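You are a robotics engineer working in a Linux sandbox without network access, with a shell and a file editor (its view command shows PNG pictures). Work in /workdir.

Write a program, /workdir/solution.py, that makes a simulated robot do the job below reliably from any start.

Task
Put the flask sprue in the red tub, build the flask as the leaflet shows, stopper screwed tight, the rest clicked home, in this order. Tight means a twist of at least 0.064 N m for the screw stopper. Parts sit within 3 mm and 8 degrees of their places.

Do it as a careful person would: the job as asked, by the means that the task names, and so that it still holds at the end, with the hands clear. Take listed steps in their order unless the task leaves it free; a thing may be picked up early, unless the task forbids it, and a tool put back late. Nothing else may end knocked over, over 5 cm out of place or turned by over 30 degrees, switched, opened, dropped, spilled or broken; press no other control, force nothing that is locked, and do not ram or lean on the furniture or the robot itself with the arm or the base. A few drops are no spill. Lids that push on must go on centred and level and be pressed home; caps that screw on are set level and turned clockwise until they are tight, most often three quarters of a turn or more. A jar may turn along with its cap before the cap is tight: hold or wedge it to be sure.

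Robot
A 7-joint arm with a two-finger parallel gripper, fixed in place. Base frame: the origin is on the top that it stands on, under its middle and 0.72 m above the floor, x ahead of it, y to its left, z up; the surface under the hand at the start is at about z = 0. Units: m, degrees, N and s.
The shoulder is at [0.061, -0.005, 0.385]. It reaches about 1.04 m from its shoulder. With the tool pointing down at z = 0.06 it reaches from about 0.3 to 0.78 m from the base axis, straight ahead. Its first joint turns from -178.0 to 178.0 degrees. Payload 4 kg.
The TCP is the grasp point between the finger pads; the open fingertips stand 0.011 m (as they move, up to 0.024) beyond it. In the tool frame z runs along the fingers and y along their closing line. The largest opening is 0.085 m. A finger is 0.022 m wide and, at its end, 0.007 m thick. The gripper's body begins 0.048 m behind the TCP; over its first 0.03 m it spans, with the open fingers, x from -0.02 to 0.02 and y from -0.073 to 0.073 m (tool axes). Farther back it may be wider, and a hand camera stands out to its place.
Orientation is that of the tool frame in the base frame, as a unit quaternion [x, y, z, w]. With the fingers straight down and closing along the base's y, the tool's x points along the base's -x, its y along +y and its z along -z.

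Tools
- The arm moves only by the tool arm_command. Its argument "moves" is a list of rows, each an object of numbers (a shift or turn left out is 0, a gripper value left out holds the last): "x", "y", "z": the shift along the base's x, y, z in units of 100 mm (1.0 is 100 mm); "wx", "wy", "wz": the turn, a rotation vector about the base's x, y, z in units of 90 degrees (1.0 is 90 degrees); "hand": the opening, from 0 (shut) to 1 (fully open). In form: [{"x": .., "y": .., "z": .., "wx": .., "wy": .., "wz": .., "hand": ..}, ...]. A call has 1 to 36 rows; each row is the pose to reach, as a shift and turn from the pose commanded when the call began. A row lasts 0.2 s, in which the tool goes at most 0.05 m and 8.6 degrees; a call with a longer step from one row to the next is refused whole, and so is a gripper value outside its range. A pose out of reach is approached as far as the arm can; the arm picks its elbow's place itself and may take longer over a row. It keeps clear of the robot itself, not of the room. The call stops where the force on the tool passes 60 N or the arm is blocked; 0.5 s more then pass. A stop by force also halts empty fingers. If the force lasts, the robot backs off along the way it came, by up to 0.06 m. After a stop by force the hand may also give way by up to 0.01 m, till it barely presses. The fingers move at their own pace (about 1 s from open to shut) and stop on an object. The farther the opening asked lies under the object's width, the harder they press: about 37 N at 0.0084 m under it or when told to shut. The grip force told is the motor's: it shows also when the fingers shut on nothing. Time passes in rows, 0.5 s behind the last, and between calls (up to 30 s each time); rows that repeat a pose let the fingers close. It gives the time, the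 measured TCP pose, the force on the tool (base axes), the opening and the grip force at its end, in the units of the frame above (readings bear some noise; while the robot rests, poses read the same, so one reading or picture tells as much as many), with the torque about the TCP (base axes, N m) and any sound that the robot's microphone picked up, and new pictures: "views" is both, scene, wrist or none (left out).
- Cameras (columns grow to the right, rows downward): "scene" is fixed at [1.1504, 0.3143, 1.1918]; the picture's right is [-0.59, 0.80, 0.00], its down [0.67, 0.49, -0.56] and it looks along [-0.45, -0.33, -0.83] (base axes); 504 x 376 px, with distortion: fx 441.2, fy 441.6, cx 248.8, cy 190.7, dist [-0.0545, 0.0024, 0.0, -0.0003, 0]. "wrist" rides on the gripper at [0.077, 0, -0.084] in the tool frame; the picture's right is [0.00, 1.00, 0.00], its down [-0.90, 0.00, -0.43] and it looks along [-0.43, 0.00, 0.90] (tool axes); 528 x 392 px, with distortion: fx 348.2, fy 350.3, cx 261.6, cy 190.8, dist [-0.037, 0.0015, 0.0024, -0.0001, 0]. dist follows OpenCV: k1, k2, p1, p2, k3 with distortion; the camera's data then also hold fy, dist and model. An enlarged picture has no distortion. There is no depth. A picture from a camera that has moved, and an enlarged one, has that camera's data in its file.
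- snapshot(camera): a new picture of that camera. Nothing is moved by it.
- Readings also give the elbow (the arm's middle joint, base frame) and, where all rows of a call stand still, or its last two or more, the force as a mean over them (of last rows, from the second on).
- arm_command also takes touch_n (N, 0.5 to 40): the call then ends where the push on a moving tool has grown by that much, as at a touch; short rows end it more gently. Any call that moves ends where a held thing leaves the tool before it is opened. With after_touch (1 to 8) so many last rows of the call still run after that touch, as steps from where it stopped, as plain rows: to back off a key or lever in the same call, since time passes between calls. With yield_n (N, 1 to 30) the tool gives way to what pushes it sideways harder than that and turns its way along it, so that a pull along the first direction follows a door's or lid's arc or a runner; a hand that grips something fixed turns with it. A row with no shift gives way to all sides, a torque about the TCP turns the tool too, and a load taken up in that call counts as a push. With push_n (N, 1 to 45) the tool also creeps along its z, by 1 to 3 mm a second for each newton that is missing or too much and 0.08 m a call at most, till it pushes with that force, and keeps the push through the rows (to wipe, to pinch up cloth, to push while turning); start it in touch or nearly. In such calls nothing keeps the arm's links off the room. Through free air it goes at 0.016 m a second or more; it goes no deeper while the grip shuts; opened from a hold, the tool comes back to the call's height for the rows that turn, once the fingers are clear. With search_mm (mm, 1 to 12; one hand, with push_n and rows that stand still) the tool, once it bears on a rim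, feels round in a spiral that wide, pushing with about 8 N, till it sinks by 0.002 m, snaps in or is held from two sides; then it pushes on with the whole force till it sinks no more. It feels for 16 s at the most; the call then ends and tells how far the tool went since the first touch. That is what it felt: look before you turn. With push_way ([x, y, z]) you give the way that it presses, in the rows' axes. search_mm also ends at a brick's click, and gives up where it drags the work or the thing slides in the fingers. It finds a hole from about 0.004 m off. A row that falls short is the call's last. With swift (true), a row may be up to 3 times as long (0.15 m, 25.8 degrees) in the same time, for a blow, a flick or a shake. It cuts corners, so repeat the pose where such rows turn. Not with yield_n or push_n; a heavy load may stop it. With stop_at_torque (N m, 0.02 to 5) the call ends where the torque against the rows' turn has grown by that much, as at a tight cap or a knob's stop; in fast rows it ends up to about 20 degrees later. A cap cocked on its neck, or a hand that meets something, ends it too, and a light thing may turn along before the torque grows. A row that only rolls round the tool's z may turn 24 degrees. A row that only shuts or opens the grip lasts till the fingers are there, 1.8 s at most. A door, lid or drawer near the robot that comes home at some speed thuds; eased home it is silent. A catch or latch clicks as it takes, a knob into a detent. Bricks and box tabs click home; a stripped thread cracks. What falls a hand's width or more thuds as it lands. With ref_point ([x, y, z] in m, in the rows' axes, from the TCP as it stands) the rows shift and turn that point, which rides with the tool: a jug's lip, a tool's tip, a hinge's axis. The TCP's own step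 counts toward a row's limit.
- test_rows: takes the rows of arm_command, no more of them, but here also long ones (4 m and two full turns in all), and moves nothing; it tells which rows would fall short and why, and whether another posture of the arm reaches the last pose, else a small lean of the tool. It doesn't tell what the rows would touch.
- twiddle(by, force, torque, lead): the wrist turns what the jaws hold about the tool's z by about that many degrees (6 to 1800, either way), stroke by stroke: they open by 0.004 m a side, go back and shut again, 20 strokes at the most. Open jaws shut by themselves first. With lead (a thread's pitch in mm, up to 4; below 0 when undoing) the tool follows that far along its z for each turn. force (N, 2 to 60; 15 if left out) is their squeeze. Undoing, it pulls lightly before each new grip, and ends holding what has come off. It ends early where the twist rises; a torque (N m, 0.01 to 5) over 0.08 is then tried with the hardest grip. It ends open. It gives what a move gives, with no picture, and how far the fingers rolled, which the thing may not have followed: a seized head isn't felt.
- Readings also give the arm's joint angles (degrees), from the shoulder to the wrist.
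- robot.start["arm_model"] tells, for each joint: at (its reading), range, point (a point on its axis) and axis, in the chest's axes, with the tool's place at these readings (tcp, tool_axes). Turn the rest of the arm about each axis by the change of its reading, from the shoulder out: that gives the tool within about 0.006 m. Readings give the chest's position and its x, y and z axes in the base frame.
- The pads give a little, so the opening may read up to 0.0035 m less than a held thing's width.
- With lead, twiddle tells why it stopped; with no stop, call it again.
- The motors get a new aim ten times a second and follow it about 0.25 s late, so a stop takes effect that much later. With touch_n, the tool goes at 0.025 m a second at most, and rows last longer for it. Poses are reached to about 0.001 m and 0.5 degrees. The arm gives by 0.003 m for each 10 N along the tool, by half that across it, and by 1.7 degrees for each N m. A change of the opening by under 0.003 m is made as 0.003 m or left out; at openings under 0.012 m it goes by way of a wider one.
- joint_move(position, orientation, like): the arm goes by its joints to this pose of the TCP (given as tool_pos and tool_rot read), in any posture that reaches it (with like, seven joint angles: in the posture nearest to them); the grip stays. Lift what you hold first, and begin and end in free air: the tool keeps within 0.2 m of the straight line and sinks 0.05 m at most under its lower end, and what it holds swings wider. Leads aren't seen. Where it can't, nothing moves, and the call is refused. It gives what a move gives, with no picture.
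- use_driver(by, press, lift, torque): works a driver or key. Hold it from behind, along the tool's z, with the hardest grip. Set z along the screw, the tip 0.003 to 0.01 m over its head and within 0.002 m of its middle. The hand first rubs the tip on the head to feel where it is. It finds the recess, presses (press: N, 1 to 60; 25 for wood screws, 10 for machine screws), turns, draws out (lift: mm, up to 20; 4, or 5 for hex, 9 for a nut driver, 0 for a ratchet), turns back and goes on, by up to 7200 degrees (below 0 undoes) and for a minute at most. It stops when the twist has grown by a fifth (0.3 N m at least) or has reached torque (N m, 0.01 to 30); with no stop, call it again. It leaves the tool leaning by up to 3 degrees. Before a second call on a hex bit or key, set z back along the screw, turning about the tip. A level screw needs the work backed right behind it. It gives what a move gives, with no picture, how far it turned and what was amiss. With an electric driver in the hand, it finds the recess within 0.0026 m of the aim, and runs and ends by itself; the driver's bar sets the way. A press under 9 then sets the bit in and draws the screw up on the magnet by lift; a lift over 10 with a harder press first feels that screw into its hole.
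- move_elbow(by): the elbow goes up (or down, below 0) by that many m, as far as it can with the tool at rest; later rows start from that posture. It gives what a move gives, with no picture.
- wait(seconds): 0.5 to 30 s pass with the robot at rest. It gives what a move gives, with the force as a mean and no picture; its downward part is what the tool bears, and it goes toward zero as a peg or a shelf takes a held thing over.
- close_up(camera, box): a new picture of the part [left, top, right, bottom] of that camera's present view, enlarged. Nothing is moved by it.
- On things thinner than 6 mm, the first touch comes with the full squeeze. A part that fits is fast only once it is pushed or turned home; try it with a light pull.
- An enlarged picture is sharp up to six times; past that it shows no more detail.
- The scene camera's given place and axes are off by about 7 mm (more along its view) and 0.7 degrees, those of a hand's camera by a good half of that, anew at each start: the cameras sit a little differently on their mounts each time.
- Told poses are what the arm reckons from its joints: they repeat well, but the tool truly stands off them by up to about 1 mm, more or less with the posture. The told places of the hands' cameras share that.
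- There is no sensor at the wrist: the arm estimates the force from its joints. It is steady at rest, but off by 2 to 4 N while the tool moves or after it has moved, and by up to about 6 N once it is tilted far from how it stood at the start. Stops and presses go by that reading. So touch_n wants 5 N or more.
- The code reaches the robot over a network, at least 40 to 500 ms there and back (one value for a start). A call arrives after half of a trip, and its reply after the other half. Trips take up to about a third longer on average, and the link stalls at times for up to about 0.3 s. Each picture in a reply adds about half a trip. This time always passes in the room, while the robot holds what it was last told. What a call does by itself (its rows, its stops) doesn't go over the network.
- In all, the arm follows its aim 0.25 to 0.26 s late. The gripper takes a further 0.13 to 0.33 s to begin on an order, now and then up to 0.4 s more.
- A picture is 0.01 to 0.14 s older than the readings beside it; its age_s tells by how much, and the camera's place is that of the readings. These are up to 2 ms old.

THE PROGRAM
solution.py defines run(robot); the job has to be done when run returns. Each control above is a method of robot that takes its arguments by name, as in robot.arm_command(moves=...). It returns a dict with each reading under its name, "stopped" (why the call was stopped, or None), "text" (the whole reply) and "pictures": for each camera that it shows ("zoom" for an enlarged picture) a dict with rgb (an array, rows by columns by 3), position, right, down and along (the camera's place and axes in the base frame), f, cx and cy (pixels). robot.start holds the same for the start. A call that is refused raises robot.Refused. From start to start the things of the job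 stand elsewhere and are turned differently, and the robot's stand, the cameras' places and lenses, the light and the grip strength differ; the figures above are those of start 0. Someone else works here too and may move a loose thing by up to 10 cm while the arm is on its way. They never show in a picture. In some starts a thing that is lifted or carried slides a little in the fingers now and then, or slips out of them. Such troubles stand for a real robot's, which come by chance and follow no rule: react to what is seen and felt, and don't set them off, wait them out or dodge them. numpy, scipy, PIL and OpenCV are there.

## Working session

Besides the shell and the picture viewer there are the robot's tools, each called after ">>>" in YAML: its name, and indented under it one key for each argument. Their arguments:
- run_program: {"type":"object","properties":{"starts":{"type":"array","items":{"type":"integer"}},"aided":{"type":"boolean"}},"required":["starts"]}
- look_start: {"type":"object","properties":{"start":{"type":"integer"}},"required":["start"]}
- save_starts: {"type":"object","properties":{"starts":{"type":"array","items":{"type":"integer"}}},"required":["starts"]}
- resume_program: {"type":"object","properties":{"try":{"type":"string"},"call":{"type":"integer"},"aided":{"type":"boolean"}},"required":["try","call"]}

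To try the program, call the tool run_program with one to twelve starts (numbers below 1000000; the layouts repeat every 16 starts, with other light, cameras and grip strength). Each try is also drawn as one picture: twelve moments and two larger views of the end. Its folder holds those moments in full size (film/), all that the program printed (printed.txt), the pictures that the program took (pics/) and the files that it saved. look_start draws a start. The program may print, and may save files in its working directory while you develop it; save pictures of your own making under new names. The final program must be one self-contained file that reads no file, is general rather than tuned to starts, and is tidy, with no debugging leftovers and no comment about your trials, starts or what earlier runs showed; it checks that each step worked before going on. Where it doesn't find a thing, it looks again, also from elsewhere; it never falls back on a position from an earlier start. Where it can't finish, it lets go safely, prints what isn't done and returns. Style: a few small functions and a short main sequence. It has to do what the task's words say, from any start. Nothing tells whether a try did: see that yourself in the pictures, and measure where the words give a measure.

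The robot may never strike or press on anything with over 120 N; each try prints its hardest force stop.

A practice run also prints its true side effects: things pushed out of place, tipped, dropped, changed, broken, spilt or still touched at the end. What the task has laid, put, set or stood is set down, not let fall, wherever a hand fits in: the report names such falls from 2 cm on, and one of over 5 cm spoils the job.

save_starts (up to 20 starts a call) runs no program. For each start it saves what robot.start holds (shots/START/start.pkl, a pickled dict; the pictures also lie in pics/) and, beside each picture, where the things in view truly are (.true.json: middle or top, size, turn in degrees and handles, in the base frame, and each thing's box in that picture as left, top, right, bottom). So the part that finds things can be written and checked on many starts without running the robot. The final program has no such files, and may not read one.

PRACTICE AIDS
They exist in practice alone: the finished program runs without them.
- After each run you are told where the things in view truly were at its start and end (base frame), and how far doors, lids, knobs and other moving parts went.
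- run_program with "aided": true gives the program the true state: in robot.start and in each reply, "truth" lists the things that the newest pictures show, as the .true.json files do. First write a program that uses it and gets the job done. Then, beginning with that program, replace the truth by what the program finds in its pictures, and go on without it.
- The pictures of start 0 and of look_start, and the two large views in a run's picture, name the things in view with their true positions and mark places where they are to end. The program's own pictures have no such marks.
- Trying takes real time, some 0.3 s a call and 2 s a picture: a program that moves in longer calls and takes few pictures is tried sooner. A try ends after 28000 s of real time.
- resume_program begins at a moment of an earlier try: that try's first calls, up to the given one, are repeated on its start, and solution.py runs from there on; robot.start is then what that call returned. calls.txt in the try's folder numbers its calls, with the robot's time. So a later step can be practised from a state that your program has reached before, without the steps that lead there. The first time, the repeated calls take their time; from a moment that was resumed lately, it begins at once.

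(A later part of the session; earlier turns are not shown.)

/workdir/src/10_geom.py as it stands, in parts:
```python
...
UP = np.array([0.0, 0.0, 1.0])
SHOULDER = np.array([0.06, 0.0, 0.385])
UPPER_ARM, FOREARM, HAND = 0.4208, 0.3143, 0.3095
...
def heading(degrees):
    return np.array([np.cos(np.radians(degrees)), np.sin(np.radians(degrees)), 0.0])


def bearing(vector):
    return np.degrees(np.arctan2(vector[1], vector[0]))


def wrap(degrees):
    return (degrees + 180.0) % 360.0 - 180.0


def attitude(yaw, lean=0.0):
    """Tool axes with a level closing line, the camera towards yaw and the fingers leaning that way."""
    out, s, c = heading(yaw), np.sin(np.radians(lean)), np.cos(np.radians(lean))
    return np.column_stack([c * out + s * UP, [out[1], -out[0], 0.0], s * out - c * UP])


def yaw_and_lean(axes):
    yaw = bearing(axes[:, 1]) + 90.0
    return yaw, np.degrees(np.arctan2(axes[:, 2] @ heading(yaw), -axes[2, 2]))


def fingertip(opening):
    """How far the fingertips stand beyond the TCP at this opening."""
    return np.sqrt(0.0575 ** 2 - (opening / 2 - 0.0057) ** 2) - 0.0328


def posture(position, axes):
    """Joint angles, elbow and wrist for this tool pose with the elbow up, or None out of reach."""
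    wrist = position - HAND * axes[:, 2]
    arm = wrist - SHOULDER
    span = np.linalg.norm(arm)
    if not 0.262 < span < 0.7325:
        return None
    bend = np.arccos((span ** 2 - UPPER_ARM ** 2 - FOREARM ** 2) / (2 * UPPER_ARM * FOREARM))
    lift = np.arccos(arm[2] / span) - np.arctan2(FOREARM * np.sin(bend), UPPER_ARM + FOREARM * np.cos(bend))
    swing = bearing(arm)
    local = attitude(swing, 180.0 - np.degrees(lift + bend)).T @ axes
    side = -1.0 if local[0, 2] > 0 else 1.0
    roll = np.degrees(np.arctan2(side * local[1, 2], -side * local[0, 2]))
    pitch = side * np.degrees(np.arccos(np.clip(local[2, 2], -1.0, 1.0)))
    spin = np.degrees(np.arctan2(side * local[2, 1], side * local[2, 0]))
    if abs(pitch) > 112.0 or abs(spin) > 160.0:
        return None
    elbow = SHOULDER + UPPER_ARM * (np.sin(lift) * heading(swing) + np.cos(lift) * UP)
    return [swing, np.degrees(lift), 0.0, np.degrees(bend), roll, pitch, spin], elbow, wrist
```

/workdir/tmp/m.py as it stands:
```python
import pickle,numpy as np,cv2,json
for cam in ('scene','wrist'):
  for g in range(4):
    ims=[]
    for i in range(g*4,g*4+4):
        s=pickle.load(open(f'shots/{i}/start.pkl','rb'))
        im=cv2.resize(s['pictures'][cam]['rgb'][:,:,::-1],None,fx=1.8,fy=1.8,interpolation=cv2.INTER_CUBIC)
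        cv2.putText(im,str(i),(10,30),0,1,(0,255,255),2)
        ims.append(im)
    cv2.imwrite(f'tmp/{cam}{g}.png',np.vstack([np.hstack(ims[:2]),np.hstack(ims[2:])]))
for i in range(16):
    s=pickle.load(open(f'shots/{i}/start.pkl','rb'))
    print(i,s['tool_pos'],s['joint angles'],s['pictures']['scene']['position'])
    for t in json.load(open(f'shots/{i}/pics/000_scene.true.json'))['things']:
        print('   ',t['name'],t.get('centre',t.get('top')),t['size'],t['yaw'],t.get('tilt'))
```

View /workdir/tmp/a.png

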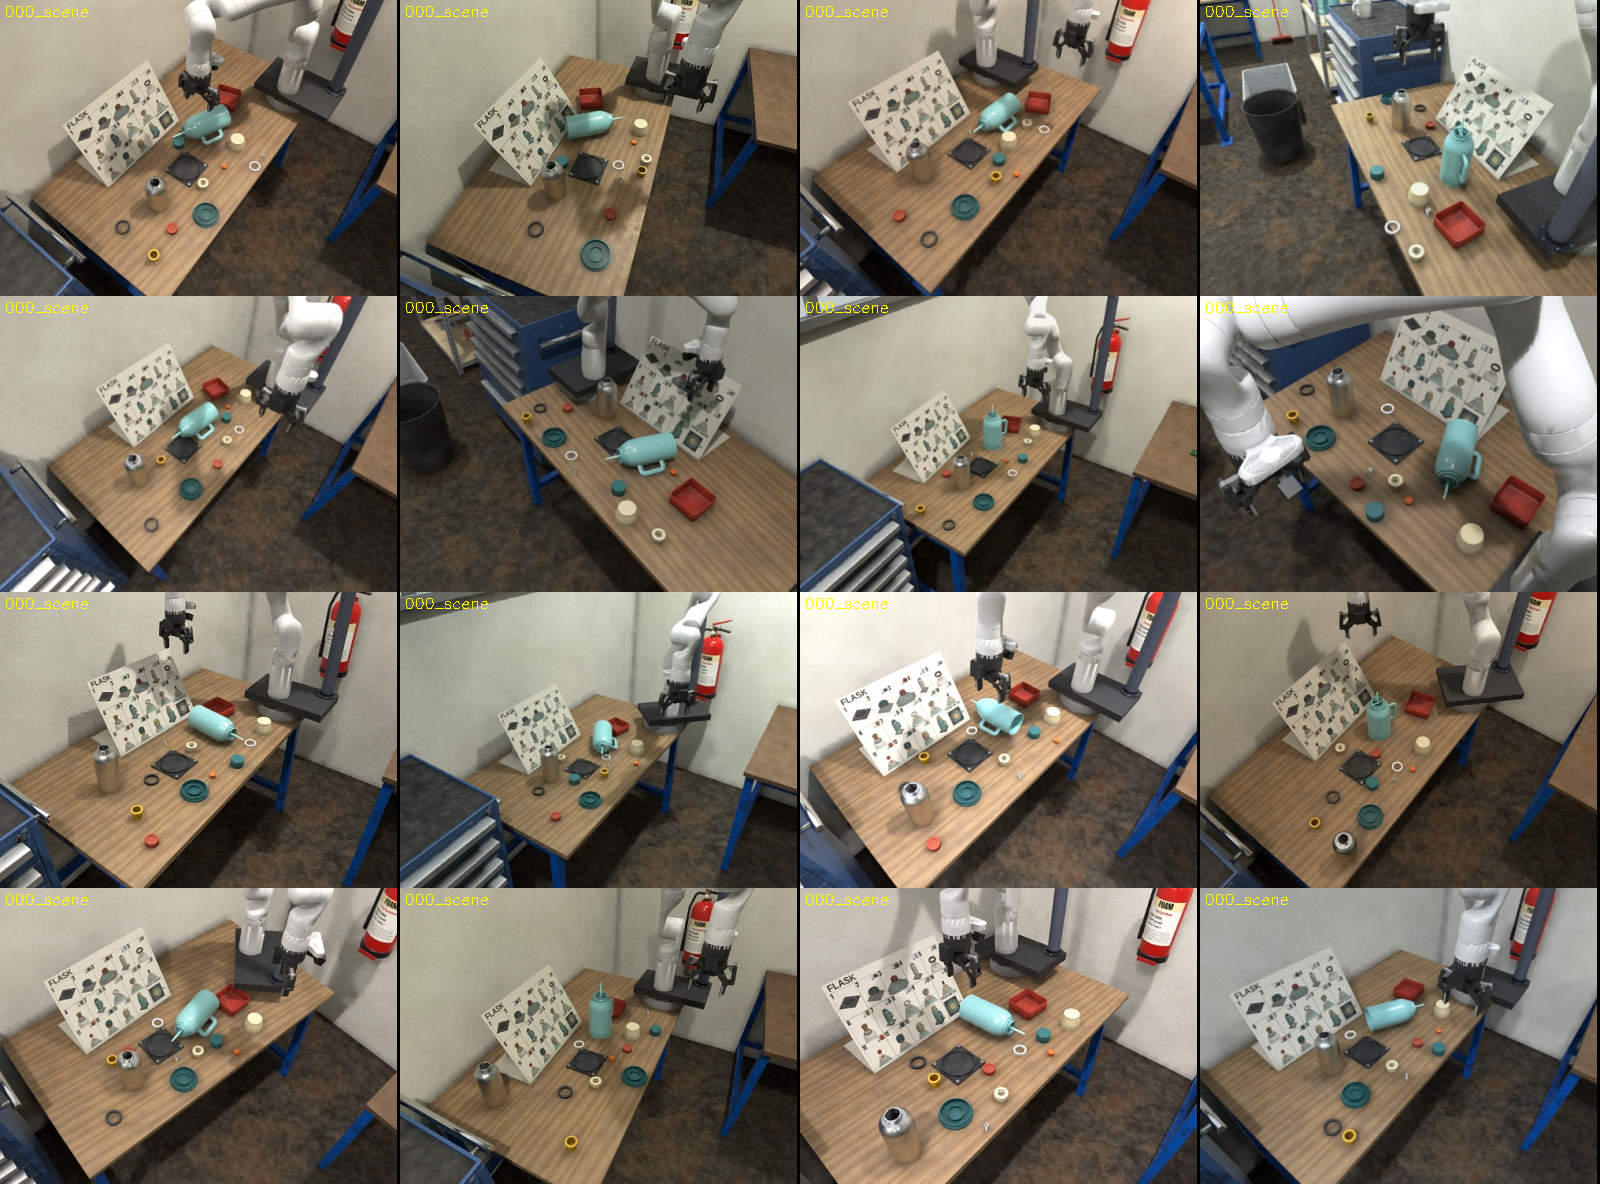

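```bash
cd /workdir; cat > src/00_head.py <<'E'
"""Take the sprue out of the flask's shell, put it in the tub and build the flask on its fixture."""
import re
from dataclasses import dataclass, field

import cv2
import numpy as np
from scipy.optimize import least_squares
from scipy.spatial import Delaunay
from scipy.spatial.transform import Rotation


class Trouble(Exception):
    """A step did not work."""


# ---------------------------------------------------------------- the parts

@dataclass
class Part:
    """A round part; heights count from its own underside, but entry and seat from the table."""
    radius: float
    height: float
    width: float            # across the place where it is gripped
    tip: float              # height of the fingertips in the grip
    entry: float            # where it first meets the flask
    seat: float             # where it is home
    press: float = 0.0      # opening with which the fingertips press it home
    aside: float = 0.0      # from its axis to the grip


PARTS = {
    "foot": Part(0.049, 0.020, 0.003, 0.010, 0.013, 0.006, aside=0.0416),
    "cushion": Part(0.0205, 0.020, 0.041, 0.011, 0.021, 0.010),
    "liner": Part(0.039, 0.169, 0.038, 0.157, 0.031, 0.027),
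    "collar": Part(0.027, 0.010, 0.054, 0.002, 0.199, 0.183),
    "strainer": Part(0.0191, 0.037, 0.038, 0.029, 0.199, 0.166),
    "shell": Part(0.0485, 0.195, 0.0515, 0.185, 0.206, 0.014),
    "gasket": Part(0.022, 0.008, 0.044, 0.003, 0.209, 0.2),
    "stopper": Part(0.021, 0.025, 0.042, 0.015, 0.209, 0.195),
    "spring": Part(0.0066, 0.020, 0.013, 0.012, 0.222, 0.205),
    "button": Part(0.011, 0.016, 0.022, 0.007, 0.228, 0.215),
    "inner cup": Part(0.025, 0.030, 0.050, 0.012, 0.232, 0.209),
    "cup": Part(0.0346, 0.052, 0.069, 0.009, 0.24, 0.19),
}


E
python - <<'E'
s=open('/workdir/src/10_geom.py').read()
s=s.replace("""    if abs(pitch) > 112.0 or abs(spin) > 160.0:""","""    if abs(pitch) > 112.0 or abs(spin) > 172.0:""")
open('/workdir/src/10_geom.py','w').write(s.rstrip()+"\n\n\n")
E
cat > src/20_arm.py <<'E'
# ---------------------------------------------------------------- the arm

class Arm:
    """The robot's controls in metres and tool axes, with the latest readings and sounds."""

    def __init__(self, robot):
        self.robot, self.heard, self.mount = robot, [], np.zeros(6)
        self.read(robot.start)

    def read(self, reply):
        self.position = np.array(reply["tool_pos"])
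        self.axes = Rotation.from_quat(reply["tool_rot"]).as_matrix()
        self.force = np.array(reply["wrist_force"])
        self.opening, self.joints, self.stopped = reply["grip_width"], reply["joint angles"], reply["stopped"]
        self.heard += re.findall(r"heard: (.*)", reply["text"])
        return reply

    def follow(self, poses, opening=None, **options):
        """Pass through the poses, one to a row. False if the arm was stopped on the way."""
        for first in range(0, len(poses), 36):
            rows = []
            for position, axes in poses[first:first + 36]:
                spin = Rotation.from_matrix(axes @ self.axes.T).as_rotvec(degrees=True)
                numbers = np.r_[(position - self.position) * 10, spin / 90].tolist()
                rows.append(dict(zip(("x", "y", "z", "wx", "wy", "wz"), numbers)))
                if opening is not None:
                    rows[-1]["hand"] = float(np.clip(opening / 0.085, 0.0, 1.0))
            self.read(self.robot.arm_command(moves=rows, **options))
            if self.stopped:
                return False
        return True

    def move(self, position, axes=None, step=0.03, **options):
        """Go along a straight line."""
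        shift = position - self.position
        spin = Rotation.from_matrix((self.axes if axes is None else axes) @ self.axes.T).as_rotvec()
        count = int(max(np.linalg.norm(shift) / step, np.degrees(np.linalg.norm(spin)) / 7.5)) + 1
        return self.follow([(self.position + shift * k, Rotation.from_rotvec(spin * k).as_matrix() @ self.axes)
                            for k in np.arange(1, count + 1) / count], **options)

    def rise(self, by, **options):
        return self.move(self.position + by * UP, **options)

    def grip(self, opening):
        self.follow([(self.position, self.axes)], opening=opening)

    def push(self, force, rows=6, **options):
        """Press straight down with this force."""
        self.follow([(self.position, self.axes)] * rows, push_n=force, push_way=[0, 0, -1], **options)

    def tidy_posture(self):
        """Bring the elbow back up if the rows have let it wander."""
        wanted = posture(self.position, self.axes)
        if wanted and (abs(wrap(self.joints[2])) > 25 or abs(self.joints[6]) > 200):
            self.read(self.robot.joint_move(position=self.position.tolist(), like=np.array(wanted[0]).tolist(),
                                            orientation=Rotation.from_matrix(self.axes).as_quat().tolist()))


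E
cat > src/30_plan.py <<'E'
# ---------------------------------------------------------------- room to move

STAND = ([(0.06, 0.0, 0.055, 0.42), (-0.07, 0.165, 0.04, 2.0), (0.0, 0.0, 0.125, 0.06)]
         + [(0.085, y, 0.028, 0.1) for y in np.linspace(-0.12, 0.2, 17)]
         + [(x, y, 0.028, 0.1) for x in np.linspace(-0.08, 0.06, 8) for y in (-0.12, 0.2)])


@dataclass
class Thing:
    """Where a thing is: the middle of its underside (of a lying shell: of its open end) and its yaw."""
    at: np.ndarray
    yaw: float = 0.0
    lying: bool = False


def columns(name, thing):
    """Upright cylinders (x, y, radius, top) that cover the thing."""
    ahead, left = heading(thing.yaw), heading(thing.yaw + 90)
    if name == "leaflet":
        spots = [(a, b, 0.018, 0.04 + 0.235 * min(1, (0.085 - a) / 0.14))
                 for a in np.linspace(0.085, -0.085, 8) for b in np.linspace(-0.2, 0.2, 17)]
    elif name == "tub":
        spots = [(a, b, 0.013, 0.046) for a in np.linspace(-0.047, 0.047, 7) for b in np.linspace(-0.047, 0.047, 7)
                 if max(abs(a), abs(b)) > 0.046]
    elif name == "fixture":
        spots = [(a, b, 0.03, 0.013) for a in (-0.042, 0, 0.042) for b in (-0.042, 0, 0.042)]
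    elif name == "shell" and thing.lying:
        spots = ([(a, b, 0.025, 0.097) for a in np.linspace(0.018, 0.135, 7) for b in (-0.024, 0.024)]
                 + [(0.15, 0, 0.042, 0.09), (0.172, 0, 0.03, 0.078)]
                 + [(a, 0, 0.007, 0.053) for a in np.linspace(0.2, 0.245, 6)]
                 + [(a, b, 0.015, 0.04) for a in np.linspace(0.045, 0.11, 4) for b in (-0.066, 0.066)])
    elif name == "shell":
        spots = [(0, 0, 0.049, 0.165), (0, 0, 0.036, 0.185), (0, 0, 0.03, 0.195), (0.07, 0, 0.016, 0.13)]
    elif name == "sprue":
        spots = [(0, 0, 0.006, 0.063)]
    elif name == "liner":
        spots = [(0, 0, 0.039, 0.156), (0, 0, 0.02, 0.169)]
    else:
        spots = [(0, 0, PARTS[name].radius, PARTS[name].height)]
    base = 0.0 if thing.lying else thing.at[2]
    return [(*(thing.at + a * ahead + b * left)[:2], radius, base + top) for a, b, radius, top in spots]


def obstacles(things, but=()):
    return np.array(STAND + [c for name, thing in things.items() if name not in but for c in columns(name, thing)])


def hand_balls(opening):
    """Balls (x, y, z, radius) in the tool frame that cover the fingers, the gripper, the cameras and the wrist."""
    tip, half = fingertip(opening), opening / 2
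    finger = [(half + 0.006, tip - back, 0.0065) for back in (0.006, 0.016, 0.027)]
    finger += [(half + 0.017, tip - 0.047, 0.012), (0.034 + 0.62 * half, -0.052, 0.013), (0.048 + 0.25 * half, -0.075, 0.013)]
    balls = [(x, side * y, z, radius) for y, z, radius in finger for x in (-0.006, 0.006) for side in (-1, 1)]
    balls += [(0, y, -0.07, 0.021) for y in (-0.018, 0.018)] + [(0.06, y, -0.148, 0.026) for y in (-0.022, 0.022)]
    balls += [(-0.044, 0, -0.102, 0.02), (0.084, 0, -0.095, 0.02), (0, 0, -0.125, 0.04)]
    return np.array(balls + [(0, 0, z, 0.045) for z in (-0.17, -0.215, -0.26, -0.31)])


def gap(balls, blocks):
    """The least distance between the balls and the cylinders."""
    across = np.hypot(balls[:, None, 0] - blocks[:, 0], balls[:, None, 1] - blocks[:, 1]) - blocks[:, 2]
    return (np.maximum(across, balls[:, None, 2] - blocks[:, 3]) - balls[:, None, 3]).min()


def room(position, axes, opening, blocks):
    """How far hand and forearm stay from all obstacles in this pose; below 0 if they hit or cannot get there."""
    joints = posture(position, axes)
    if joints is None:
        return -1.0
    balls = hand_balls(opening)
    balls[:, :3] = position + balls[:, :3] @ axes.T
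    forearm = np.c_[np.linspace(joints[2], joints[1], 6), np.full(6, 0.048)]
    body = np.vstack([balls[12:], forearm])
    return min(gap(np.vstack([balls, forearm]), blocks), (body[:, 2] - body[:, 3]).min())


def within_reach(position, axes):
    """The nearest position on the same level at which the wrist is neither too far nor too near."""
    arm = position - HAND * axes[:, 2] - SHOULDER
    out = np.hypot(arm[0], arm[1])
    least, most = np.sqrt(np.maximum(np.array([0.272, 0.724]) ** 2 - arm[2] ** 2, 0.01))
    return position + heading(bearing(arm)) * (np.clip(out, least, most) - out)


def reachable(position, axes):
    return all(np.allclose(within_reach(p, axes), p) for p in (position, position + 0.06 * UP))


def polar(position, axes):
    """Swing, distance, height, yaw relative to the swing, and lean."""
    swing, (yaw, lean) = bearing(position - SHOULDER), yaw_and_lean(axes)
    return np.array([swing, np.hypot(*(position - SHOULDER)[:2]), position[2], wrap(yaw - swing), lean])


def sweep(start, end):
    """Poses from one set of polar numbers to another, in steps that fit into rows."""
    swing, out, up, yaw, lean = end - start
    length = np.linalg.norm([np.radians(swing) * max(start[1], end[1]), out, up])
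    count = int(max(length / 0.035, np.hypot(swing + yaw, lean) / 7.5)) + 1
    poses = []
    for swing, out, up, yaw, lean in np.linspace(start, end, count + 1)[1:]:
        axes = attitude(swing + yaw, lean)
        poses.append((within_reach(SHOULDER * [1, 1, 0] + out * heading(swing) + up * UP, axes), axes))
    return poses


def travel(arm, position, axes, blocks, load=None, opening=None):
    """Rise, swing over everything and come down at the pose. The load is (radius, depth under the TCP)."""
    start, end = polar(arm.position, arm.axes), polar(position, axes)
    widest = max(arm.opening, opening or 0.0)

    def clear(at, turned):
        held = 1.0 if load is None else gap(np.array([[*at[:2], at[2] - load[1] + load[0], load[0]]]), blocks)
        return min(held, 0.02 + at[2] - 0.07, room(at, turned, widest, blocks) % 1.0001) > 0.022

    for height in np.arange(max(start[2], end[2]), 0.56, 0.03):
        high = [np.r_[ends[:2], height, ends[3:]] for ends in (start, end)]
        if all(clear(*pose) for pose in sweep(*high)):
            break
    if not arm.follow(sweep(start, high[0]) + sweep(*high) + sweep(high[1], end), opening=opening):
        raise Trouble("the arm was stopped on its way: " + str(arm.stopped))


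E
grep -n "room(at" src/30_plan.py
```

```text
114:        return min(held, 0.02 + at[2] - 0.07, room(at, turned, widest, blocks) % 1.0001) > 0.022
```

```bash
cd /workdir; python - <<'E'
s=open('src/10_geom.py').read()
i=s.index('def posture')
s=s[:i]+'''def posture(position, axes):
    """Joint angles, elbow and wrist for this tool pose with the elbow up."""
    wrist = position - HAND * axes[:, 2]
    arm = wrist - SHOULDER
    span = np.linalg.norm(arm)
    bend = np.arccos(np.clip((span ** 2 - UPPER_ARM ** 2 - FOREARM ** 2) / (2 * UPPER_ARM * FOREARM), -1.0, 1.0))
    lift = np.arccos(arm[2] / span) - np.arctan2(FOREARM * np.sin(bend), UPPER_ARM + FOREARM * np.cos(bend))
    swing = bearing(arm)
    local = attitude(swing, 180.0 - np.degrees(lift + bend)).T @ axes
    side = -1.0 if local[0, 2] > 0 else 1.0
    roll = np.degrees(np.arctan2(side * local[1, 2], -side * local[0, 2]))
    pitch = side * np.degrees(np.arccos(np.clip(local[2, 2], -1.0, 1.0)))
    spin = np.degrees(np.arctan2(side * local[2, 1], side * local[2, 0]))
    elbow = SHOULDER + UPPER_ARM * (np.sin(lift) * heading(swing) + np.cos(lift) * UP)
    return np.array([swing, np.degrees(lift), 0.0, np.degrees(bend), roll, pitch, spin]), elbow, wrist


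def within_reach(position, axes):
    """The nearest position on the same level at which the wrist is neither too far nor too near."""
    arm = position - HAND * axes[:, 2] - SHOULDER
    least, most = np.sqrt(np.maximum(np.array([0.272, 0.724]) ** 2 - arm[2] ** 2, 0.01))
    out = np.hypot(arm[0], arm[1])
    return position + heading(bearing(arm)) * (np.clip(out, least, most) - out)


def reachable(position, axes):
    """Whether the tool can take this pose and rise from it."""
    return (all(np.allclose(within_reach(p, axes), p) for p in (position, position + 0.06 * UP))
            and abs(posture(position, axes)[0][5]) < 110.0)


'''
open('src/10_geom.py','w').write(s)
s=open('src/20_arm.py').read()
i=s.index('    def tidy_posture')
s=s[:i]+'''    def tidy_posture(self):
        """Bring the elbow back up if the rows have let it wander."""
        if abs(wrap(self.joints[2])) > 25 or abs(self.joints[6]) > 230:
            self.read(self.robot.joint_move(position=self.position.tolist(),
                                            orientation=Rotation.from_matrix(self.axes).as_quat().tolist(),
                                            like=posture(self.position, self.axes)[0].tolist()))


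'''
open('src/20_arm.py','w').write(s)
s=open('src/30_plan.py').read()
i=s.index('def room'); j=s.index('def polar')
s=s[:i]+'''def room(position, axes, opening, blocks):
    """How far hand and forearm stay from the obstacles, and all but the fingers from the table."""
    _, elbow, wrist = posture(position, axes)
    balls = hand_balls(opening)
    balls[:, :3] = position + balls[:, :3] @ axes.T
    balls = np.vstack([balls, np.c_[np.linspace(wrist, elbow, 6), np.full(6, 0.048)]])
    return min(gap(balls, blocks), (balls[12:, 2] - balls[12:, 3]).min())


'''+s[j:]
i=s.index('def travel')
s=s[:i]+'''def travel(arm, position, axes, blocks, load=(0.01, 0.025), opening=None):
    """Rise, swing over everything and come down at the pose. The load is (radius, depth under the TCP)."""
    start, end = polar(arm.position, arm.axes), polar(position, axes)
    widest, (radius, depth) = max(arm.opening, opening or 0.0), load

    def clear(at, turned):
        held = np.array([[at[0], at[1], at[2] - depth + radius, radius]])
        return min(at[2] - depth, gap(held, blocks), room(at, turned, widest, blocks)) > 0.02

    for height in np.arange(max(start[2], end[2]), 0.6, 0.02):
        high = [np.r_[ends[:2], height, ends[3:]] for ends in (start, end)]
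        if all(clear(*pose) for pose in sweep(*high)):
            break
    if not arm.follow(sweep(start, high[0]) + sweep(*high) + sweep(high[1], end), opening=opening):
        raise Trouble(f"the arm was stopped on its way: {arm.stopped}")


def grip_pose(part, at, yaw, lean):
    """Where the tool stands when it holds the part that is at this place."""
    axes = attitude(yaw, lean)
    edge = 0.011 * np.clip(lean / 35.0, -0.75, 0.75)
    on_axis = at + UP * (part.tip + abs((0.011 - abs(edge)) * axes[2, 0]))
    return on_axis + axes @ [edge, part.aside, -fingertip(part.width)], axes


def best_grip(part, at, blocks, leans, yaws=None):
    """The roomiest yaw for the first of the leans that leaves the hand enough room, as (room, yaw, lean)."""
    swing = bearing(at - SHOULDER)
    found = [(-1.0, swing, 0.0)]
    for size in leans:
        for lean in {size, -size}:
            for yaw in swing + np.arange(-165, 166, 15) if yaws is None else yaws:
                pose = grip_pose(part, at, yaw, lean)
                if reachable(*pose):
                    space = min(room(*pose, min(part.width + 0.016, 0.085), blocks), 0.018)
                    found.append((space - 2e-5 * abs(wrap(yaw - swing)), yaw, lean))
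        if max(found)[0] > 0.006:
            break
    return max(found)


def free_spots(things, name):
    """Places between the things, within easy reach, where this part could stand; the roomiest first."""
    part, blocks = PARTS[name], obstacles(things, but=[name])
    grid = np.mgrid[-0.2:0.8:0.02, -0.7:0.7:0.02, 0:1].reshape(3, -1).T
    out = np.hypot(*(grid - SHOULDER)[:, :2].T)
    inside = Delaunay(things["table"]).find_simplex(grid[:, :2]) >= 0
    spots = grid[inside & (out > 0.32) & (out < 0.66)]
    reach = blocks[:, 2] + np.where(blocks[:, 3] > 0.08, 0.03, 0.0)
    space = (np.linalg.norm(spots[:, None, :2] - blocks[:, :2], axis=2) - reach).min(axis=1) - part.radius
    return [spots[i] for i in np.argsort(-space) if space[i] > 0.012]


'''
open('src/30_plan.py','w').write(s)
E
cat > dev/aided.py <<'E'
NAMES={'flask foot':'foot','liner cushion':'cushion','steel liner':'liner','rubber collar':'collar','tea strainer':'strainer','small flask shell':'shell','neck gasket':'gasket','screw stopper':'stopper','stopper spring':'spring','pouring button':'button','inner cup':'inner cup','flask cup':'cup','red tub':'tub','leaflet':'leaflet','flask sprue':'sprue'}
RAW={}
def absorb(truth,things):
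    for t in truth:
        n=NAMES[t['name']]; RAW[n]=t; c=np.array(t.get('centre',t.get('top')),float)
        if n=='tub': things[n]=Thing(c*[1,1,0],t['yaw'])
        elif n=='leaflet': things[n]=Thing(c*[1,1,0],t['yaw']-90)
        elif n=='shell':
            if t['tilt']>45:
                u=heading(t['yaw']-90); things[n]=Thing(c*[1,1,0]-0.0975*u-0.0155*heading(t['yaw'])+[0,0,0.048],t['yaw']-90,True)
            else: things[n]=Thing(c-[0,0,0.0975]-0.0175*heading(t['yaw']),t['yaw'])
        elif n=='sprue': things[n]=Thing(c-[0,0,0.0315],t['yaw'])
        else: things[n]=Thing(c-[0,0,PARTS[n].height/2],t['yaw'])
def peek(arm,things,cam='wrist'):
    r=arm.robot.snapshot(camera=cam); absorb(r['truth'],things); return r
def show(tag,arm,*names):
    print(tag,np.round(arm.position,4).tolist(),'F',arm.force.tolist(),'w',arm.opening,arm.heard or '',(arm.stopped or '')[:90],*[(n,RAW[n]['centre'],RAW[n]['tilt']) for n in names if n in RAW]); arm.heard.clear()
E
cat > build.sh <<'E'
#!/bin/bash
# usage: build.sh [extra files appended]
cd /workdir; cat src/*.py "$@" > solution.py; python -c "import ast;ast.parse(open('solution.py').read())"
E
chmod +x build.sh
cat > tmp/t.py <<'E'
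import json,time
FIX={0:(.600,-.140),1:(.594,-.131),2:(.489,.257),3:(.49,.275),4:(.603,-.147),5:(.331,-.107),6:(.594,-.142),7:(.6,-.148),8:(.603,-.133),9:(.351,-.505),10:(.597,-.153),11:(.337,-.532),12:(.394,.465),13:(.600,-.140),14:(.601,.252),15:(.58,-.144)}
for k in range(16):
    things={}
    for f in ('scene','wrist'): absorb(json.load(open(f'shots/{k}/pics/000_{f}.true.json'))['things'],things)
    things.pop('sprue',None); things['fixture']=Thing(np.r_[FIX[k],0]); out=[]; t=time.time()
    for n in PARTS:
        if n in things and n!='shell':
            s,y,l=best_grip(PARTS[n],things[n].at,obstacles(things,but=[n]),range(0,66,10))
            if l or s<0.006: out.append('%s %d/%d/%.0f'%(n,l,wrap(y-bearing(things[n].at-SHOULDER)),s*1e3))
    print(k,'; '.join(out),'%.1fs'%(time.time()-t), 'leaflet' in things and wrap(things['leaflet'].yaw-bearing(things['fixture'].at-things['leaflet'].at)).round())
E
cat src/*.py dev/aided.py tmp/t.py > tmp/m.py; python tmp/m.py
```

```text
0 cushion 10/15/8; liner 10/0/18; collar 50/30/7; strainer 40/0/18; inner cup -10/45/4 0.3s -9.0
1 foot 30/0/18; liner 10/0/18; collar 40/-30/17 0.1s False
2 cushion 30/30/17; collar 40/0/18; spring 40/45/-0 0.2s False
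3 foot 30/0/18; strainer 20/-30/17; button -10/15/8 0.2s 10.0
4 liner 20/0/18; collar 40/0/18; button -10/60/17; cup -30/15/12 0.1s False
5 cushion -50/0/6; liner -30/0/18; collar -10/0/18; stopper 10/0/18 0.2s 16.0
6 cushion -10/-105/16; liner 10/0/18; collar 50/0/16; strainer 50/0/-10; stopper -10/0/18; spring 10/-60/8; cup -30/15/18 0.1s False
7 liner 20/0/18; collar 60/-15/2; strainer 30/0/18; cup -20/30/17 0.1s False
8 cushion 30/0/18; liner 20/0/18; strainer 20/0/18; gasket 10/135/7; cup -30/0/18 0.1s 21.0
9 cushion 40/0/18; liner 10/0/18; collar 60/-45/-6; gasket -20/60/1; inner cup 10/15/11 0.2s False
10 cushion 40/-30/17; liner 30/0/18; collar 20/0/18; gasket -30/45/1; button -10/0/18; cup -20/0/18 0.2s -20.0
11 liner 30/0/18; collar 10/0/18; strainer 30/0/18 0.1s 28.0
12 liner 10/0/18; collar 50/-30/1; strainer 10/30/17; spring -40/90/7 0.2s False
13 liner 40/0/18; collar 10/0/18; strainer 40/0/18; button 50/-60/6; inner cup -10/-30/17 0.2s False
14 foot 10/-15/18; liner 40/0/18; spring 20/0/18 0.1s 2.0
15 collar 30/30/8; strainer 30/0/18; cup -20/0/18 0.1s False
```

```bash
cd /workdir; sed -n 12,20p runs/017_start13/calls.txt; cat > dev/mech.py <<'E'
LEANS=range(0,66,10)
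def look(arm,things,name):
    peek(arm,things); things.pop('sprue',None)
def pick(arm,things,name,leans,yaws=None,squeeze=0.004):
    part=PARTS[name]
    space,yaw,lean=best_grip(part,things[name].at,obstacles(things,but=[name]),leans,yaws)
    if space<0.003: raise Trouble('no room '+name)
    p,R=grip_pose(part,things[name].at,yaw,lean)
    travel(arm,p+0.06*UP,R,obstacles(things),opening=min(0.085,part.width+0.014)); arm.tidy_posture(); look(arm,things,name)
    p,R=grip_pose(part,things[name].at,yaw,lean)
    arm.move(p+0.03*UP,R); arm.move(p,R,step=0.01); arm.move(p,R); arm.grip(max(0,part.width-squeeze)); arm.rise(0.04,step=0.01); look(arm,things,name); show('picked %d/%d'%(yaw,lean),arm,name)
    hold=arm.axes.T@(things[name].at-arm.position); things.pop(name)
    return hold,lean
def stage(arm,things,name):
    part=PARTS[name]; hold,lean=pick(arm,things,name,LEANS); blocks=obstacles(things)
    for spot in free_spots(things,name)[:40]:
        sw=bearing(spot-SHOULDER)
        opts=[(min(room(*grip_pose(part,spot,y,lean),part.width+0.012,blocks),0.02)-1e-5*abs(y-sw),y) for y in sw+np.arange(-150,151,15) if reachable(*grip_pose(part,spot,y,lean))]
        if opts and max(opts)[0]>0.012: break
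    p,R=grip_pose(part,spot,max(opts)[1],lean)
    travel(arm,p+0.03*UP,R,blocks,load=(part.radius+part.aside,p[2])); arm.move(p+0.006*UP,R); arm.rise(-0.012,step=0.002,touch_n=5); arm.grip(min(0.085,part.width+0.012)); arm.rise(0.06)
    look(arm,things,name); show('staged',arm,name)
def fetch(arm,things,name,yaws=None):
    if best_grip(PARTS[name],things[name].at,obstacles(things,but=[name]),[0],yaws)[0]<0.005: stage(arm,things,name)
    return pick(arm,things,name,[0],yaws)[0]
def hover(arm,things,name,hold,c,yaw=None):
    part=PARTS[name]; R=attitude(bearing(c-SHOULDER) if yaw is None else yaw); p=c*[1,1,0]+UP*(part.entry+0.008)-R@hold
    travel(arm,p,R,obstacles(things),load=(part.radius+part.aside,hold[2])); arm.tidy_posture(); arm.move(p,R); arm.move(p,R); t={}; peek(arm,t); show('hover',arm,name)
def tell(tag,arm,things,*names):
    look(arm,things,None); show(tag,arm,*names)
def load13(arm):
    things={'table':np.array([[0.15,0.07],[0.95,0.07],[0.95,-0.33],[0.15,-0.3]]),'fixture':Thing(np.array([0.6,-0.1404,0]))}
    absorb(START13,things); things.pop('sprue',None); return things
def obstacles(things, but=()):
    return np.array(STAND + [c for name, thing in things.items() if name not in but and name!='table' for c in columns(name, thing)])
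E
python - <<'E' > dev/start13.py
import json
T={t['name']:t for f in ('scene','wrist') for t in json.load(open(f'shots/13/pics/000_{f}.true.json'))['things']}
L=[{k:v for k,v in t.items() if k in('name','centre','top','yaw','tilt')} for t in T.values()]
have={t['name'] for t in L}
for t in ({'name':'red tub','top':[0.231,-0.195,0.004],'yaw':180},{'name':'leaflet','centre':[0.588,-0.375,0.133],'yaw':-178,'tilt':0},{'name':'stopper spring','centre':[0.172,-0.03,0.01],'yaw':0,'tilt':0}):
    if t['name'] not in have: L.append(t)
print('START13=',L)
E
cat > tmp/r.py <<'E'
def run(robot):
    arm=Arm(robot); things=load13(arm); c=things['fixture'].at
    hold=fetch(arm,things,'foot'); print(hold); hover(arm,things,'foot',hold,c)
    arm.push(12,rows=10); tell('push',arm,things,'foot')
    arm.push(3,rows=5); arm.grip(0.012); arm.rise(0.04); tell('let go',arm,things,'foot')
    arm.move(c+UP*0.07,opening=0); arm.move(c+UP*0.04)
    for f in (15,30,45):
        arm.push(f,rows=10); tell('press %d'%f,arm,things,'foot')
    arm.push(2,rows=8); arm.rise(0.05); print(arm.robot.wait(seconds=0.5)['text'][:200])
    hold=fetch(arm,things,'cushion'); print(hold); hover(arm,things,'cushion',hold,c)
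    arm.push(12,rows=10); tell('push',arm,things,'cushion')
    arm.push(3,rows=5); arm.grip(0.05); arm.rise(0.04); tell('let go',arm,things,'cushion')
    arm.move(c+UP*0.08,opening=0.02); arm.move(c+UP*0.058)
    for f in (15,30,45):
        arm.push(f,rows=10); tell('press %d'%f,arm,things,'cushion')
    arm.push(2,rows=8); arm.rise(0.05)
E
./build.sh dev/aided.py dev/mech.py dev/start13.py tmp/r.py
```

```text
12 26.0 s arm_command
13 29.3 s joint_move
14 30.9 s arm_command
15 39.0 s arm_command
16 40.6 s arm_command
17 43.2 s arm_command
18 45.8 s arm_command
19 49.7 s arm_command
20 52.0 s arm_command
```

>>> resume_program:
  try: "runs/017_start13"
  call: 17
  aided: true

```text
start 13: the program ran to its end; ended at 131 s after 57 calls; force stops 0; side effects: none; picture: runs/018_start13/film.png
truly, at the start (base frame, m): flask sprue middle [0.402, -0.177, 0.216], turned 165.0 degrees; flask foot middle [0.594, 0.056, 0.01], turned 74.0 degrees; liner cushion middle [0.466, -0.024, 0.01], turned 95.0 degrees; steel liner middle [0.905, -0.339, 0.085], turned 174.0 degrees; rubber collar middle [0.771, -0.139, 0.005], turned -66.0 degrees; tea strainer middle [0.943, -0.014, 0.019], turned 125.0 degrees; inner cup middle [0.303, 0.047, 0.015], turned -159.0 degrees; small flask shell middle [0.385, -0.173, 0.098], turned 165.0 degrees; neck gasket middle [0.524, -0.219, 0.004], turned 52.0 degrees; screw stopper middle [0.691, -0.058, 0.013], turned -33.0 degrees; pouring button middle [0.546, -0.057, 0.008], turned -121.0 degrees; flask cup middle [0.362, -0.041, 0.026], turned -175.0 degrees
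truly, at the end (base frame, m): flask foot middle [0.6, -0.14, 0.016], turned 56.0 degrees; liner cushion middle [0.6, -0.14, 0.02], turned 84.0 degrees; steel liner middle [0.905, -0.339, 0.085], turned 174.0 degrees; rubber collar middle [0.771, -0.139, 0.005], turned -66.0 degrees; tea strainer middle [0.943, -0.014, 0.019], turned 125.0 degrees; inner cup middle [0.303, 0.047, 0.015], turned -159.0 degrees; small flask shell middle [0.387, -0.173, 0.098], turned 166.0 degrees; neck gasket middle [0.524, -0.219, 0.004], turned 52.0 degrees; screw stopper middle [0.691, -0.058, 0.013], turned -33.0 degrees; pouring button middle [0.546, -0.057, 0.008], turned -121.0 degrees; flask cup middle [0.362, -0.041, 0.026], turned -175.0 degrees; leaflet middle [0.588, -0.375, 0.133], turned -178.0 degrees; red tub middle [0.231, -0.195, 0.023], turned 180.0 degrees
picked 5/0 [0.5983, 0.0139, 0.0744] F [1.5, 1.1, -1.9] w 0.0042   ('foot', [0.593, 0.056, 0.05], 0)
[-0.00084224 -0.04221233  0.03465934]
hover [0.5902, -0.1819, 0.0556] F [1.1, -0.4, 0.1] w 0.0042   ('foot', [0.6, -0.14, 0.031], 0)
push [0.5908, -0.1823, 0.0407] F [-3.1, 1.5, 11.1] w 0.0042   ('foot', [0.6, -0.141, 0.016], 0)
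let go [0.5898, -0.1821, 0.0805] F [1.4, 0.3, -0.5] w 0.0122   ('foot', [0.6, -0.141, 0.016], 0)
press 15 [0.6007, -0.1405, 0.0338] F [-3.2, 2.1, 15.0] w 0.0   ('foot', [0.6, -0.141, 0.016], 0)
press 30 [0.6007, -0.1405, 0.0337] F [-9.0, 3.6, 29.8] w 0.0   ('foot', [0.6, -0.141, 0.016], 0)
press 45 [0.6007, -0.1405, 0.0336] F [-15.6, 5.9, 45.1] w 0.0   ('foot', [0.6, -0.141, 0.016], 0)
t: 89.0
tool_pos: [0.5997, -0.14, 0.0828]
tool_rot: [0.992, -0.127, -0.002, -0.001]
wrist_force: [1.6, 0.1, -0.9]
mean force: [1.56, 0.04, -0.85]
torque: [0.0, 0.15, 0.04]
grip_width: 0.0
finger_force
picked -3/0 [0.4657, -0.024, 0.0739] F [0.7, 0.5, -0.8] w 0.0395   ('cushion', [0.466, -0.024, 0.05], 0)
[ 2.97428317e-04 -8.57227638e-05  3.38999143e-02]
hover [0.5996, -0.1395, 0.0632] F [0.9, -0.6, 0.0] w 0.0395   ('cushion', [0.599, -0.14, 0.039], 0)
push [0.6004, -0.1404, 0.0434] F [-0.2, 0.1, 9.9] w 0.0395   ('cushion', [0.6, -0.14, 0.02], 0)
let go [0.5988, -0.1401, 0.0836] F [1.1, 1.3, 0.1] w 0.0502   ('cushion', [0.599, -0.14, 0.02], 0)
press 15 [0.6013, -0.1405, 0.0537] F [-2.3, 1.6, 15.1] w 0.0201   ('cushion', [0.6, -0.14, 0.02], 0)
press 30 [0.6014, -0.1403, 0.0533] F [-8.4, 2.9, 29.7] w 0.0205   ('cushion', [0.6, -0.14, 0.019], 0)
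press 45 [0.6016, -0.14, 0.0528] F [-15.1, 5.3, 44.8] w 0.0209   ('cushion', [0.6, -0.14, 0.019], 0)
```

```bash
cd /workdir; cat > tmp/r.py <<'E'
def press(arm,things,name,c,top,opening,forces=(15,30,45)):
    z=top+fingertip(opening)
    arm.move(c*[1,1,0]+UP*(z+0.02),opening=opening); arm.move(c*[1,1,0]+UP*(z+0.004))
    for f in forces:
        arm.push(f,rows=10); h=bool(arm.heard); tell('press %d'%f,arm,things,name)
        if h: break
    arm.push(2,rows=8); arm.rise(0.05)
def put(arm,things,name,c,opening,force=12,yaws=None,yaw=None):
    hold=fetch(arm,things,name,yaws); hover(arm,things,name,hold,c,yaw)
    arm.push(force,rows=3,search_mm=4); print('   ',[l for l in arm.last.split('\n') if l.startswith(('search','the','felt','sunk'))]); tell('push',arm,things,name)
    arm.push(3,rows=5); arm.grip(min(0.085,PARTS[name].width+0.01)); arm.rise(0.04); tell('let go',arm,things,name)
    t=things[name].at; press(arm,things,name,t,t[2]+PARTS[name].height,opening)
_read=Arm.read
def read(self,reply):
    self.last=reply['text']; return _read(self,reply)
Arm.read=read
def run(robot):
    arm=Arm(robot); things=load13(arm); c=things['fixture'].at
    things['foot'].at=c+0.006*UP; things['cushion'].at=c+0.01*UP
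    put(arm,things,'liner',c,0.022); print(arm.last)
    put(arm,things,'collar',c,0.041)
    put(arm,things,'strainer',c,0.02)
E
./build.sh dev/aided.py dev/mech.py dev/start13.py tmp/r.py
```

```text
(no output)
```

>>> resume_program:
  try: "runs/018_start13"
  call: 57
  aided: true

```text
start 13: the program ran to its end; ended at 358 s after 126 calls; force stops 0; side effects: none; picture: runs/019_start13/film.png
truly, at the start (base frame, m): flask sprue middle [0.402, -0.177, 0.216], turned 165.0 degrees; flask foot middle [0.594, 0.056, 0.01], turned 74.0 degrees; liner cushion middle [0.466, -0.024, 0.01], turned 95.0 degrees; steel liner middle [0.905, -0.339, 0.085], turned 174.0 degrees; rubber collar middle [0.771, -0.139, 0.005], turned -66.0 degrees; tea strainer middle [0.943, -0.014, 0.019], turned 125.0 degrees; inner cup middle [0.303, 0.047, 0.015], turned -159.0 degrees; small flask shell middle [0.385, -0.173, 0.098], turned 165.0 degrees; neck gasket middle [0.524, -0.219, 0.004], turned 52.0 degrees; screw stopper middle [0.691, -0.058, 0.013], turned -33.0 degrees; pouring button middle [0.546, -0.057, 0.008], turned -121.0 degrees; flask cup middle [0.362, -0.041, 0.026], turned -175.0 degrees
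truly, at the end (base frame, m): flask foot middle [0.601, -0.14, 0.016], turned 56.0 degrees; steel liner middle [0.602, -0.141, 0.107], turned -136.0 degrees; rubber collar middle [0.602, -0.142, 0.183], turned -69.0 degrees; tea strainer middle [0.601, -0.142, 0.18], turned 160.0 degrees; stopper spring middle [0.172, -0.03, 0.01], turned 23.0 degrees; inner cup middle [0.303, 0.047, 0.015], turned -159.0 degrees; small flask shell middle [0.387, -0.173, 0.098], turned 166.0 degrees; neck gasket middle [0.524, -0.219, 0.004], turned 52.0 degrees; screw stopper middle [0.691, -0.058, 0.013], turned -33.0 degrees; pouring button middle [0.546, -0.057, 0.008], turned -121.0 degrees; flask cup middle [0.362, -0.041, 0.026], turned -175.0 degrees; leaflet middle [0.588, -0.375, 0.133], turned -178.0 degrees
.6064, -0.141, 0.2142] F [-2.4, 1.9, 44.9] w 0.0209   ('liner', [0.604, -0.14, 0.106], 1)
t: 189.5
tool_pos: [0.6009, -0.1395, 0.2665]
tool_rot: [0.992, -0.129, 0.001, 0.001]
wrist_force: [0.9, 0.4, -1.3]
torque: [-0.06, 0.16, 0.03]
grip_width: 0.0224
finger_force: 0.1
joint angles: [-19.8, 40.8, -9.8, 73.9, 7.1, 65.7, -5.3]
elbow: [0.3161, -0.098, 0.704]
joints allow a turn about the tool's z of: [210.0, -210.0]
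chest position: [0.0001, -0.0001, 0.3849]
chest axes: [[1.0, 0.0, 0.0], [0.0, 1.0, 0.0], [0.0, 0.0, 1.0]]
picked -11/10 [0.7696, -0.1394, 0.0635] F [1.1, -0.2, -0.2] w 0.0513   ('collar', [0.771, -0.139, 0.044], 0)
staged [0.4803, 0.0596, 0.0833] F [0.8, 0.6, -0.4] w 0.0665   ('collar', [0.481, 0.06, 0.005], 0)
picked 8/0 [0.481, 0.0599, 0.0629] F [0.9, 0.0, -1.7] w 0.0513   ('collar', [0.482, 0.06, 0.042], 0)
hover [0.5997, -0.1395, 0.233] F [0.3, 0.4, 1.1] w 0.0509   ('collar', [0.599, -0.14, 0.209], 0)
    ['the tool went since the first touch: [-0.0018, -0.001, 0.0006]']
push [0.5988, -0.1405, 0.2085] F [1.4, 0.9, 8.2] w 0.0486   ('collar', [0.602, -0.141, 0.183], 0)
let go [0.5966, -0.1399, 0.2475] F [0.9, 0.1, -0.7] w 0.0642   ('collar', [0.602, -0.141, 0.183], 0)
press 15 [0.6036, -0.1414, 0.2099] F [-0.9, 0.5, 14.8] w 0.041   ('collar', [0.604, -0.142, 0.182], 0)
press 30 [0.6067, -0.1422, 0.2099] F [-3.0, 1.1, 30.5] w 0.0426   ('collar', [0.607, -0.142, 0.182], 1)
press 45 [0.6088, -0.1423, 0.2098] F [-3.7, 2.3, 44.3] w 0.0437   ('collar', [0.609, -0.143, 0.183], 2)
picked 0/40 [0.9346, -0.0142, 0.0952] F [-1.4, 0.2, -0.2] w 0.0376   ('strainer', [0.943, -0.013, 0.058], 0)
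staged [0.4747, 0.0531, 0.1144] F [0.6, -0.5, -1.6] w 0.0498   ('strainer', [0.48, 0.06, 0.019], 0)
picked 8/0 [0.4804, 0.0602, 0.0932] F [0.8, 0.8, -1.5] w 0.0376   ('strainer', [0.48, 0.06, 0.059], 0)
hover [0.6011, -0.1408, 0.26] F [1.3, 0.0, -0.7] w 0.0376   ('strainer', [0.601, -0.141, 0.226], 0)
    ['the tool went since the first touch: [0.0004, -0.0004, -0.0016]']
push [0.602, -0.141, 0.2124] F [0.8, 1.5, 6.9] w 0.0369   ('strainer', [0.602, -0.141, 0.18], 1)
let go [0.6006, -0.1406, 0.2509] F [0.7, 0.6, -2.5] w 0.0483   ('strainer', [0.601, -0.14, 0.18], 0)
press 15 [0.603, -0.1401, 0.2229] F [-0.9, 1.4, 14.9] w 0.0205   ('strainer', [0.603, -0.14, 0.18], 0)
press 30 [0.6054, -0.141, 0.2226] F [-3.3, 1.1, 29.2] w 0.0209   ('strainer', [0.605, -0.141, 0.18], 1)
press 45 [0.61, -0.1395, 0.2206] F [-0.1, 2.9, 40.5] w 0.022   ('strainer', [0.605, -0.149, 0.18], 3)
```

```bash
cd /workdir; head -12 runs/019_start13/printed.txt | cut -c1-200; echo '@@' ; ls runs/019_start13/film
```

```text
picked -21/40 [0.8972, -0.3349, 0.223] F [0.4, 0.2, -3.2] w 0.0376   ('liner', [0.906, -0.338, 0.125], 0)
staged [0.4758, 0.0523, 0.2431] F [0.5, -1.3, -2.0] w 0.0502   ('liner', [0.479, 0.059, 0.085], 0)
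picked 8/0 [0.4791, 0.0593, 0.2212] F [0.8, 0.4, -2.6] w 0.0372   ('liner', [0.479, 0.06, 0.125], 0)
hover [0.5998, -0.1404, 0.2193] F [1.9, 0.5, -1.9] w 0.0372   ('liner', [0.6, -0.14, 0.123], 1)
    ['the tool went since the first touch: [0.0017, 0.0009, -0.0029]']
push [0.6022, -0.1394, 0.2005] F [-1.0, -0.4, 5.3] w 0.0372   ('liner', [0.601, -0.139, 0.107], 1)
let go [0.6009, -0.1384, 0.2401] F [1.3, 0.0, -0.9] w 0.0479   ('liner', [0.6, -0.139, 0.107], 0)
press 15 [0.6018, -0.1399, 0.215] F [0.4, 0.9, 14.5] w 0.022   ('liner', [0.601, -0.139, 0.107], 0)
press 30 [0.6046, -0.1402, 0.2144] F [-1.6, 1.3, 29.7] w 0.0228   ('liner', [0.603, -0.14, 0.106], 1)
press 45 [0.6064, -0.141, 0.2142] F [-2.4, 1.9, 44.9] w 0.0209   ('liner', [0.604, -0.14, 0.106], 1)
t: 189.5
tool_pos: [0.6009, -0.1395, 0.2665]
@@
00_41s.png
01_60s.png
02_71s.png
03_89s.png
04_109s.png
05_131s.png
06_146s.png
07_188s.png
08_223s.png
09_280s.png
10_313s.png
11_358s.png
```

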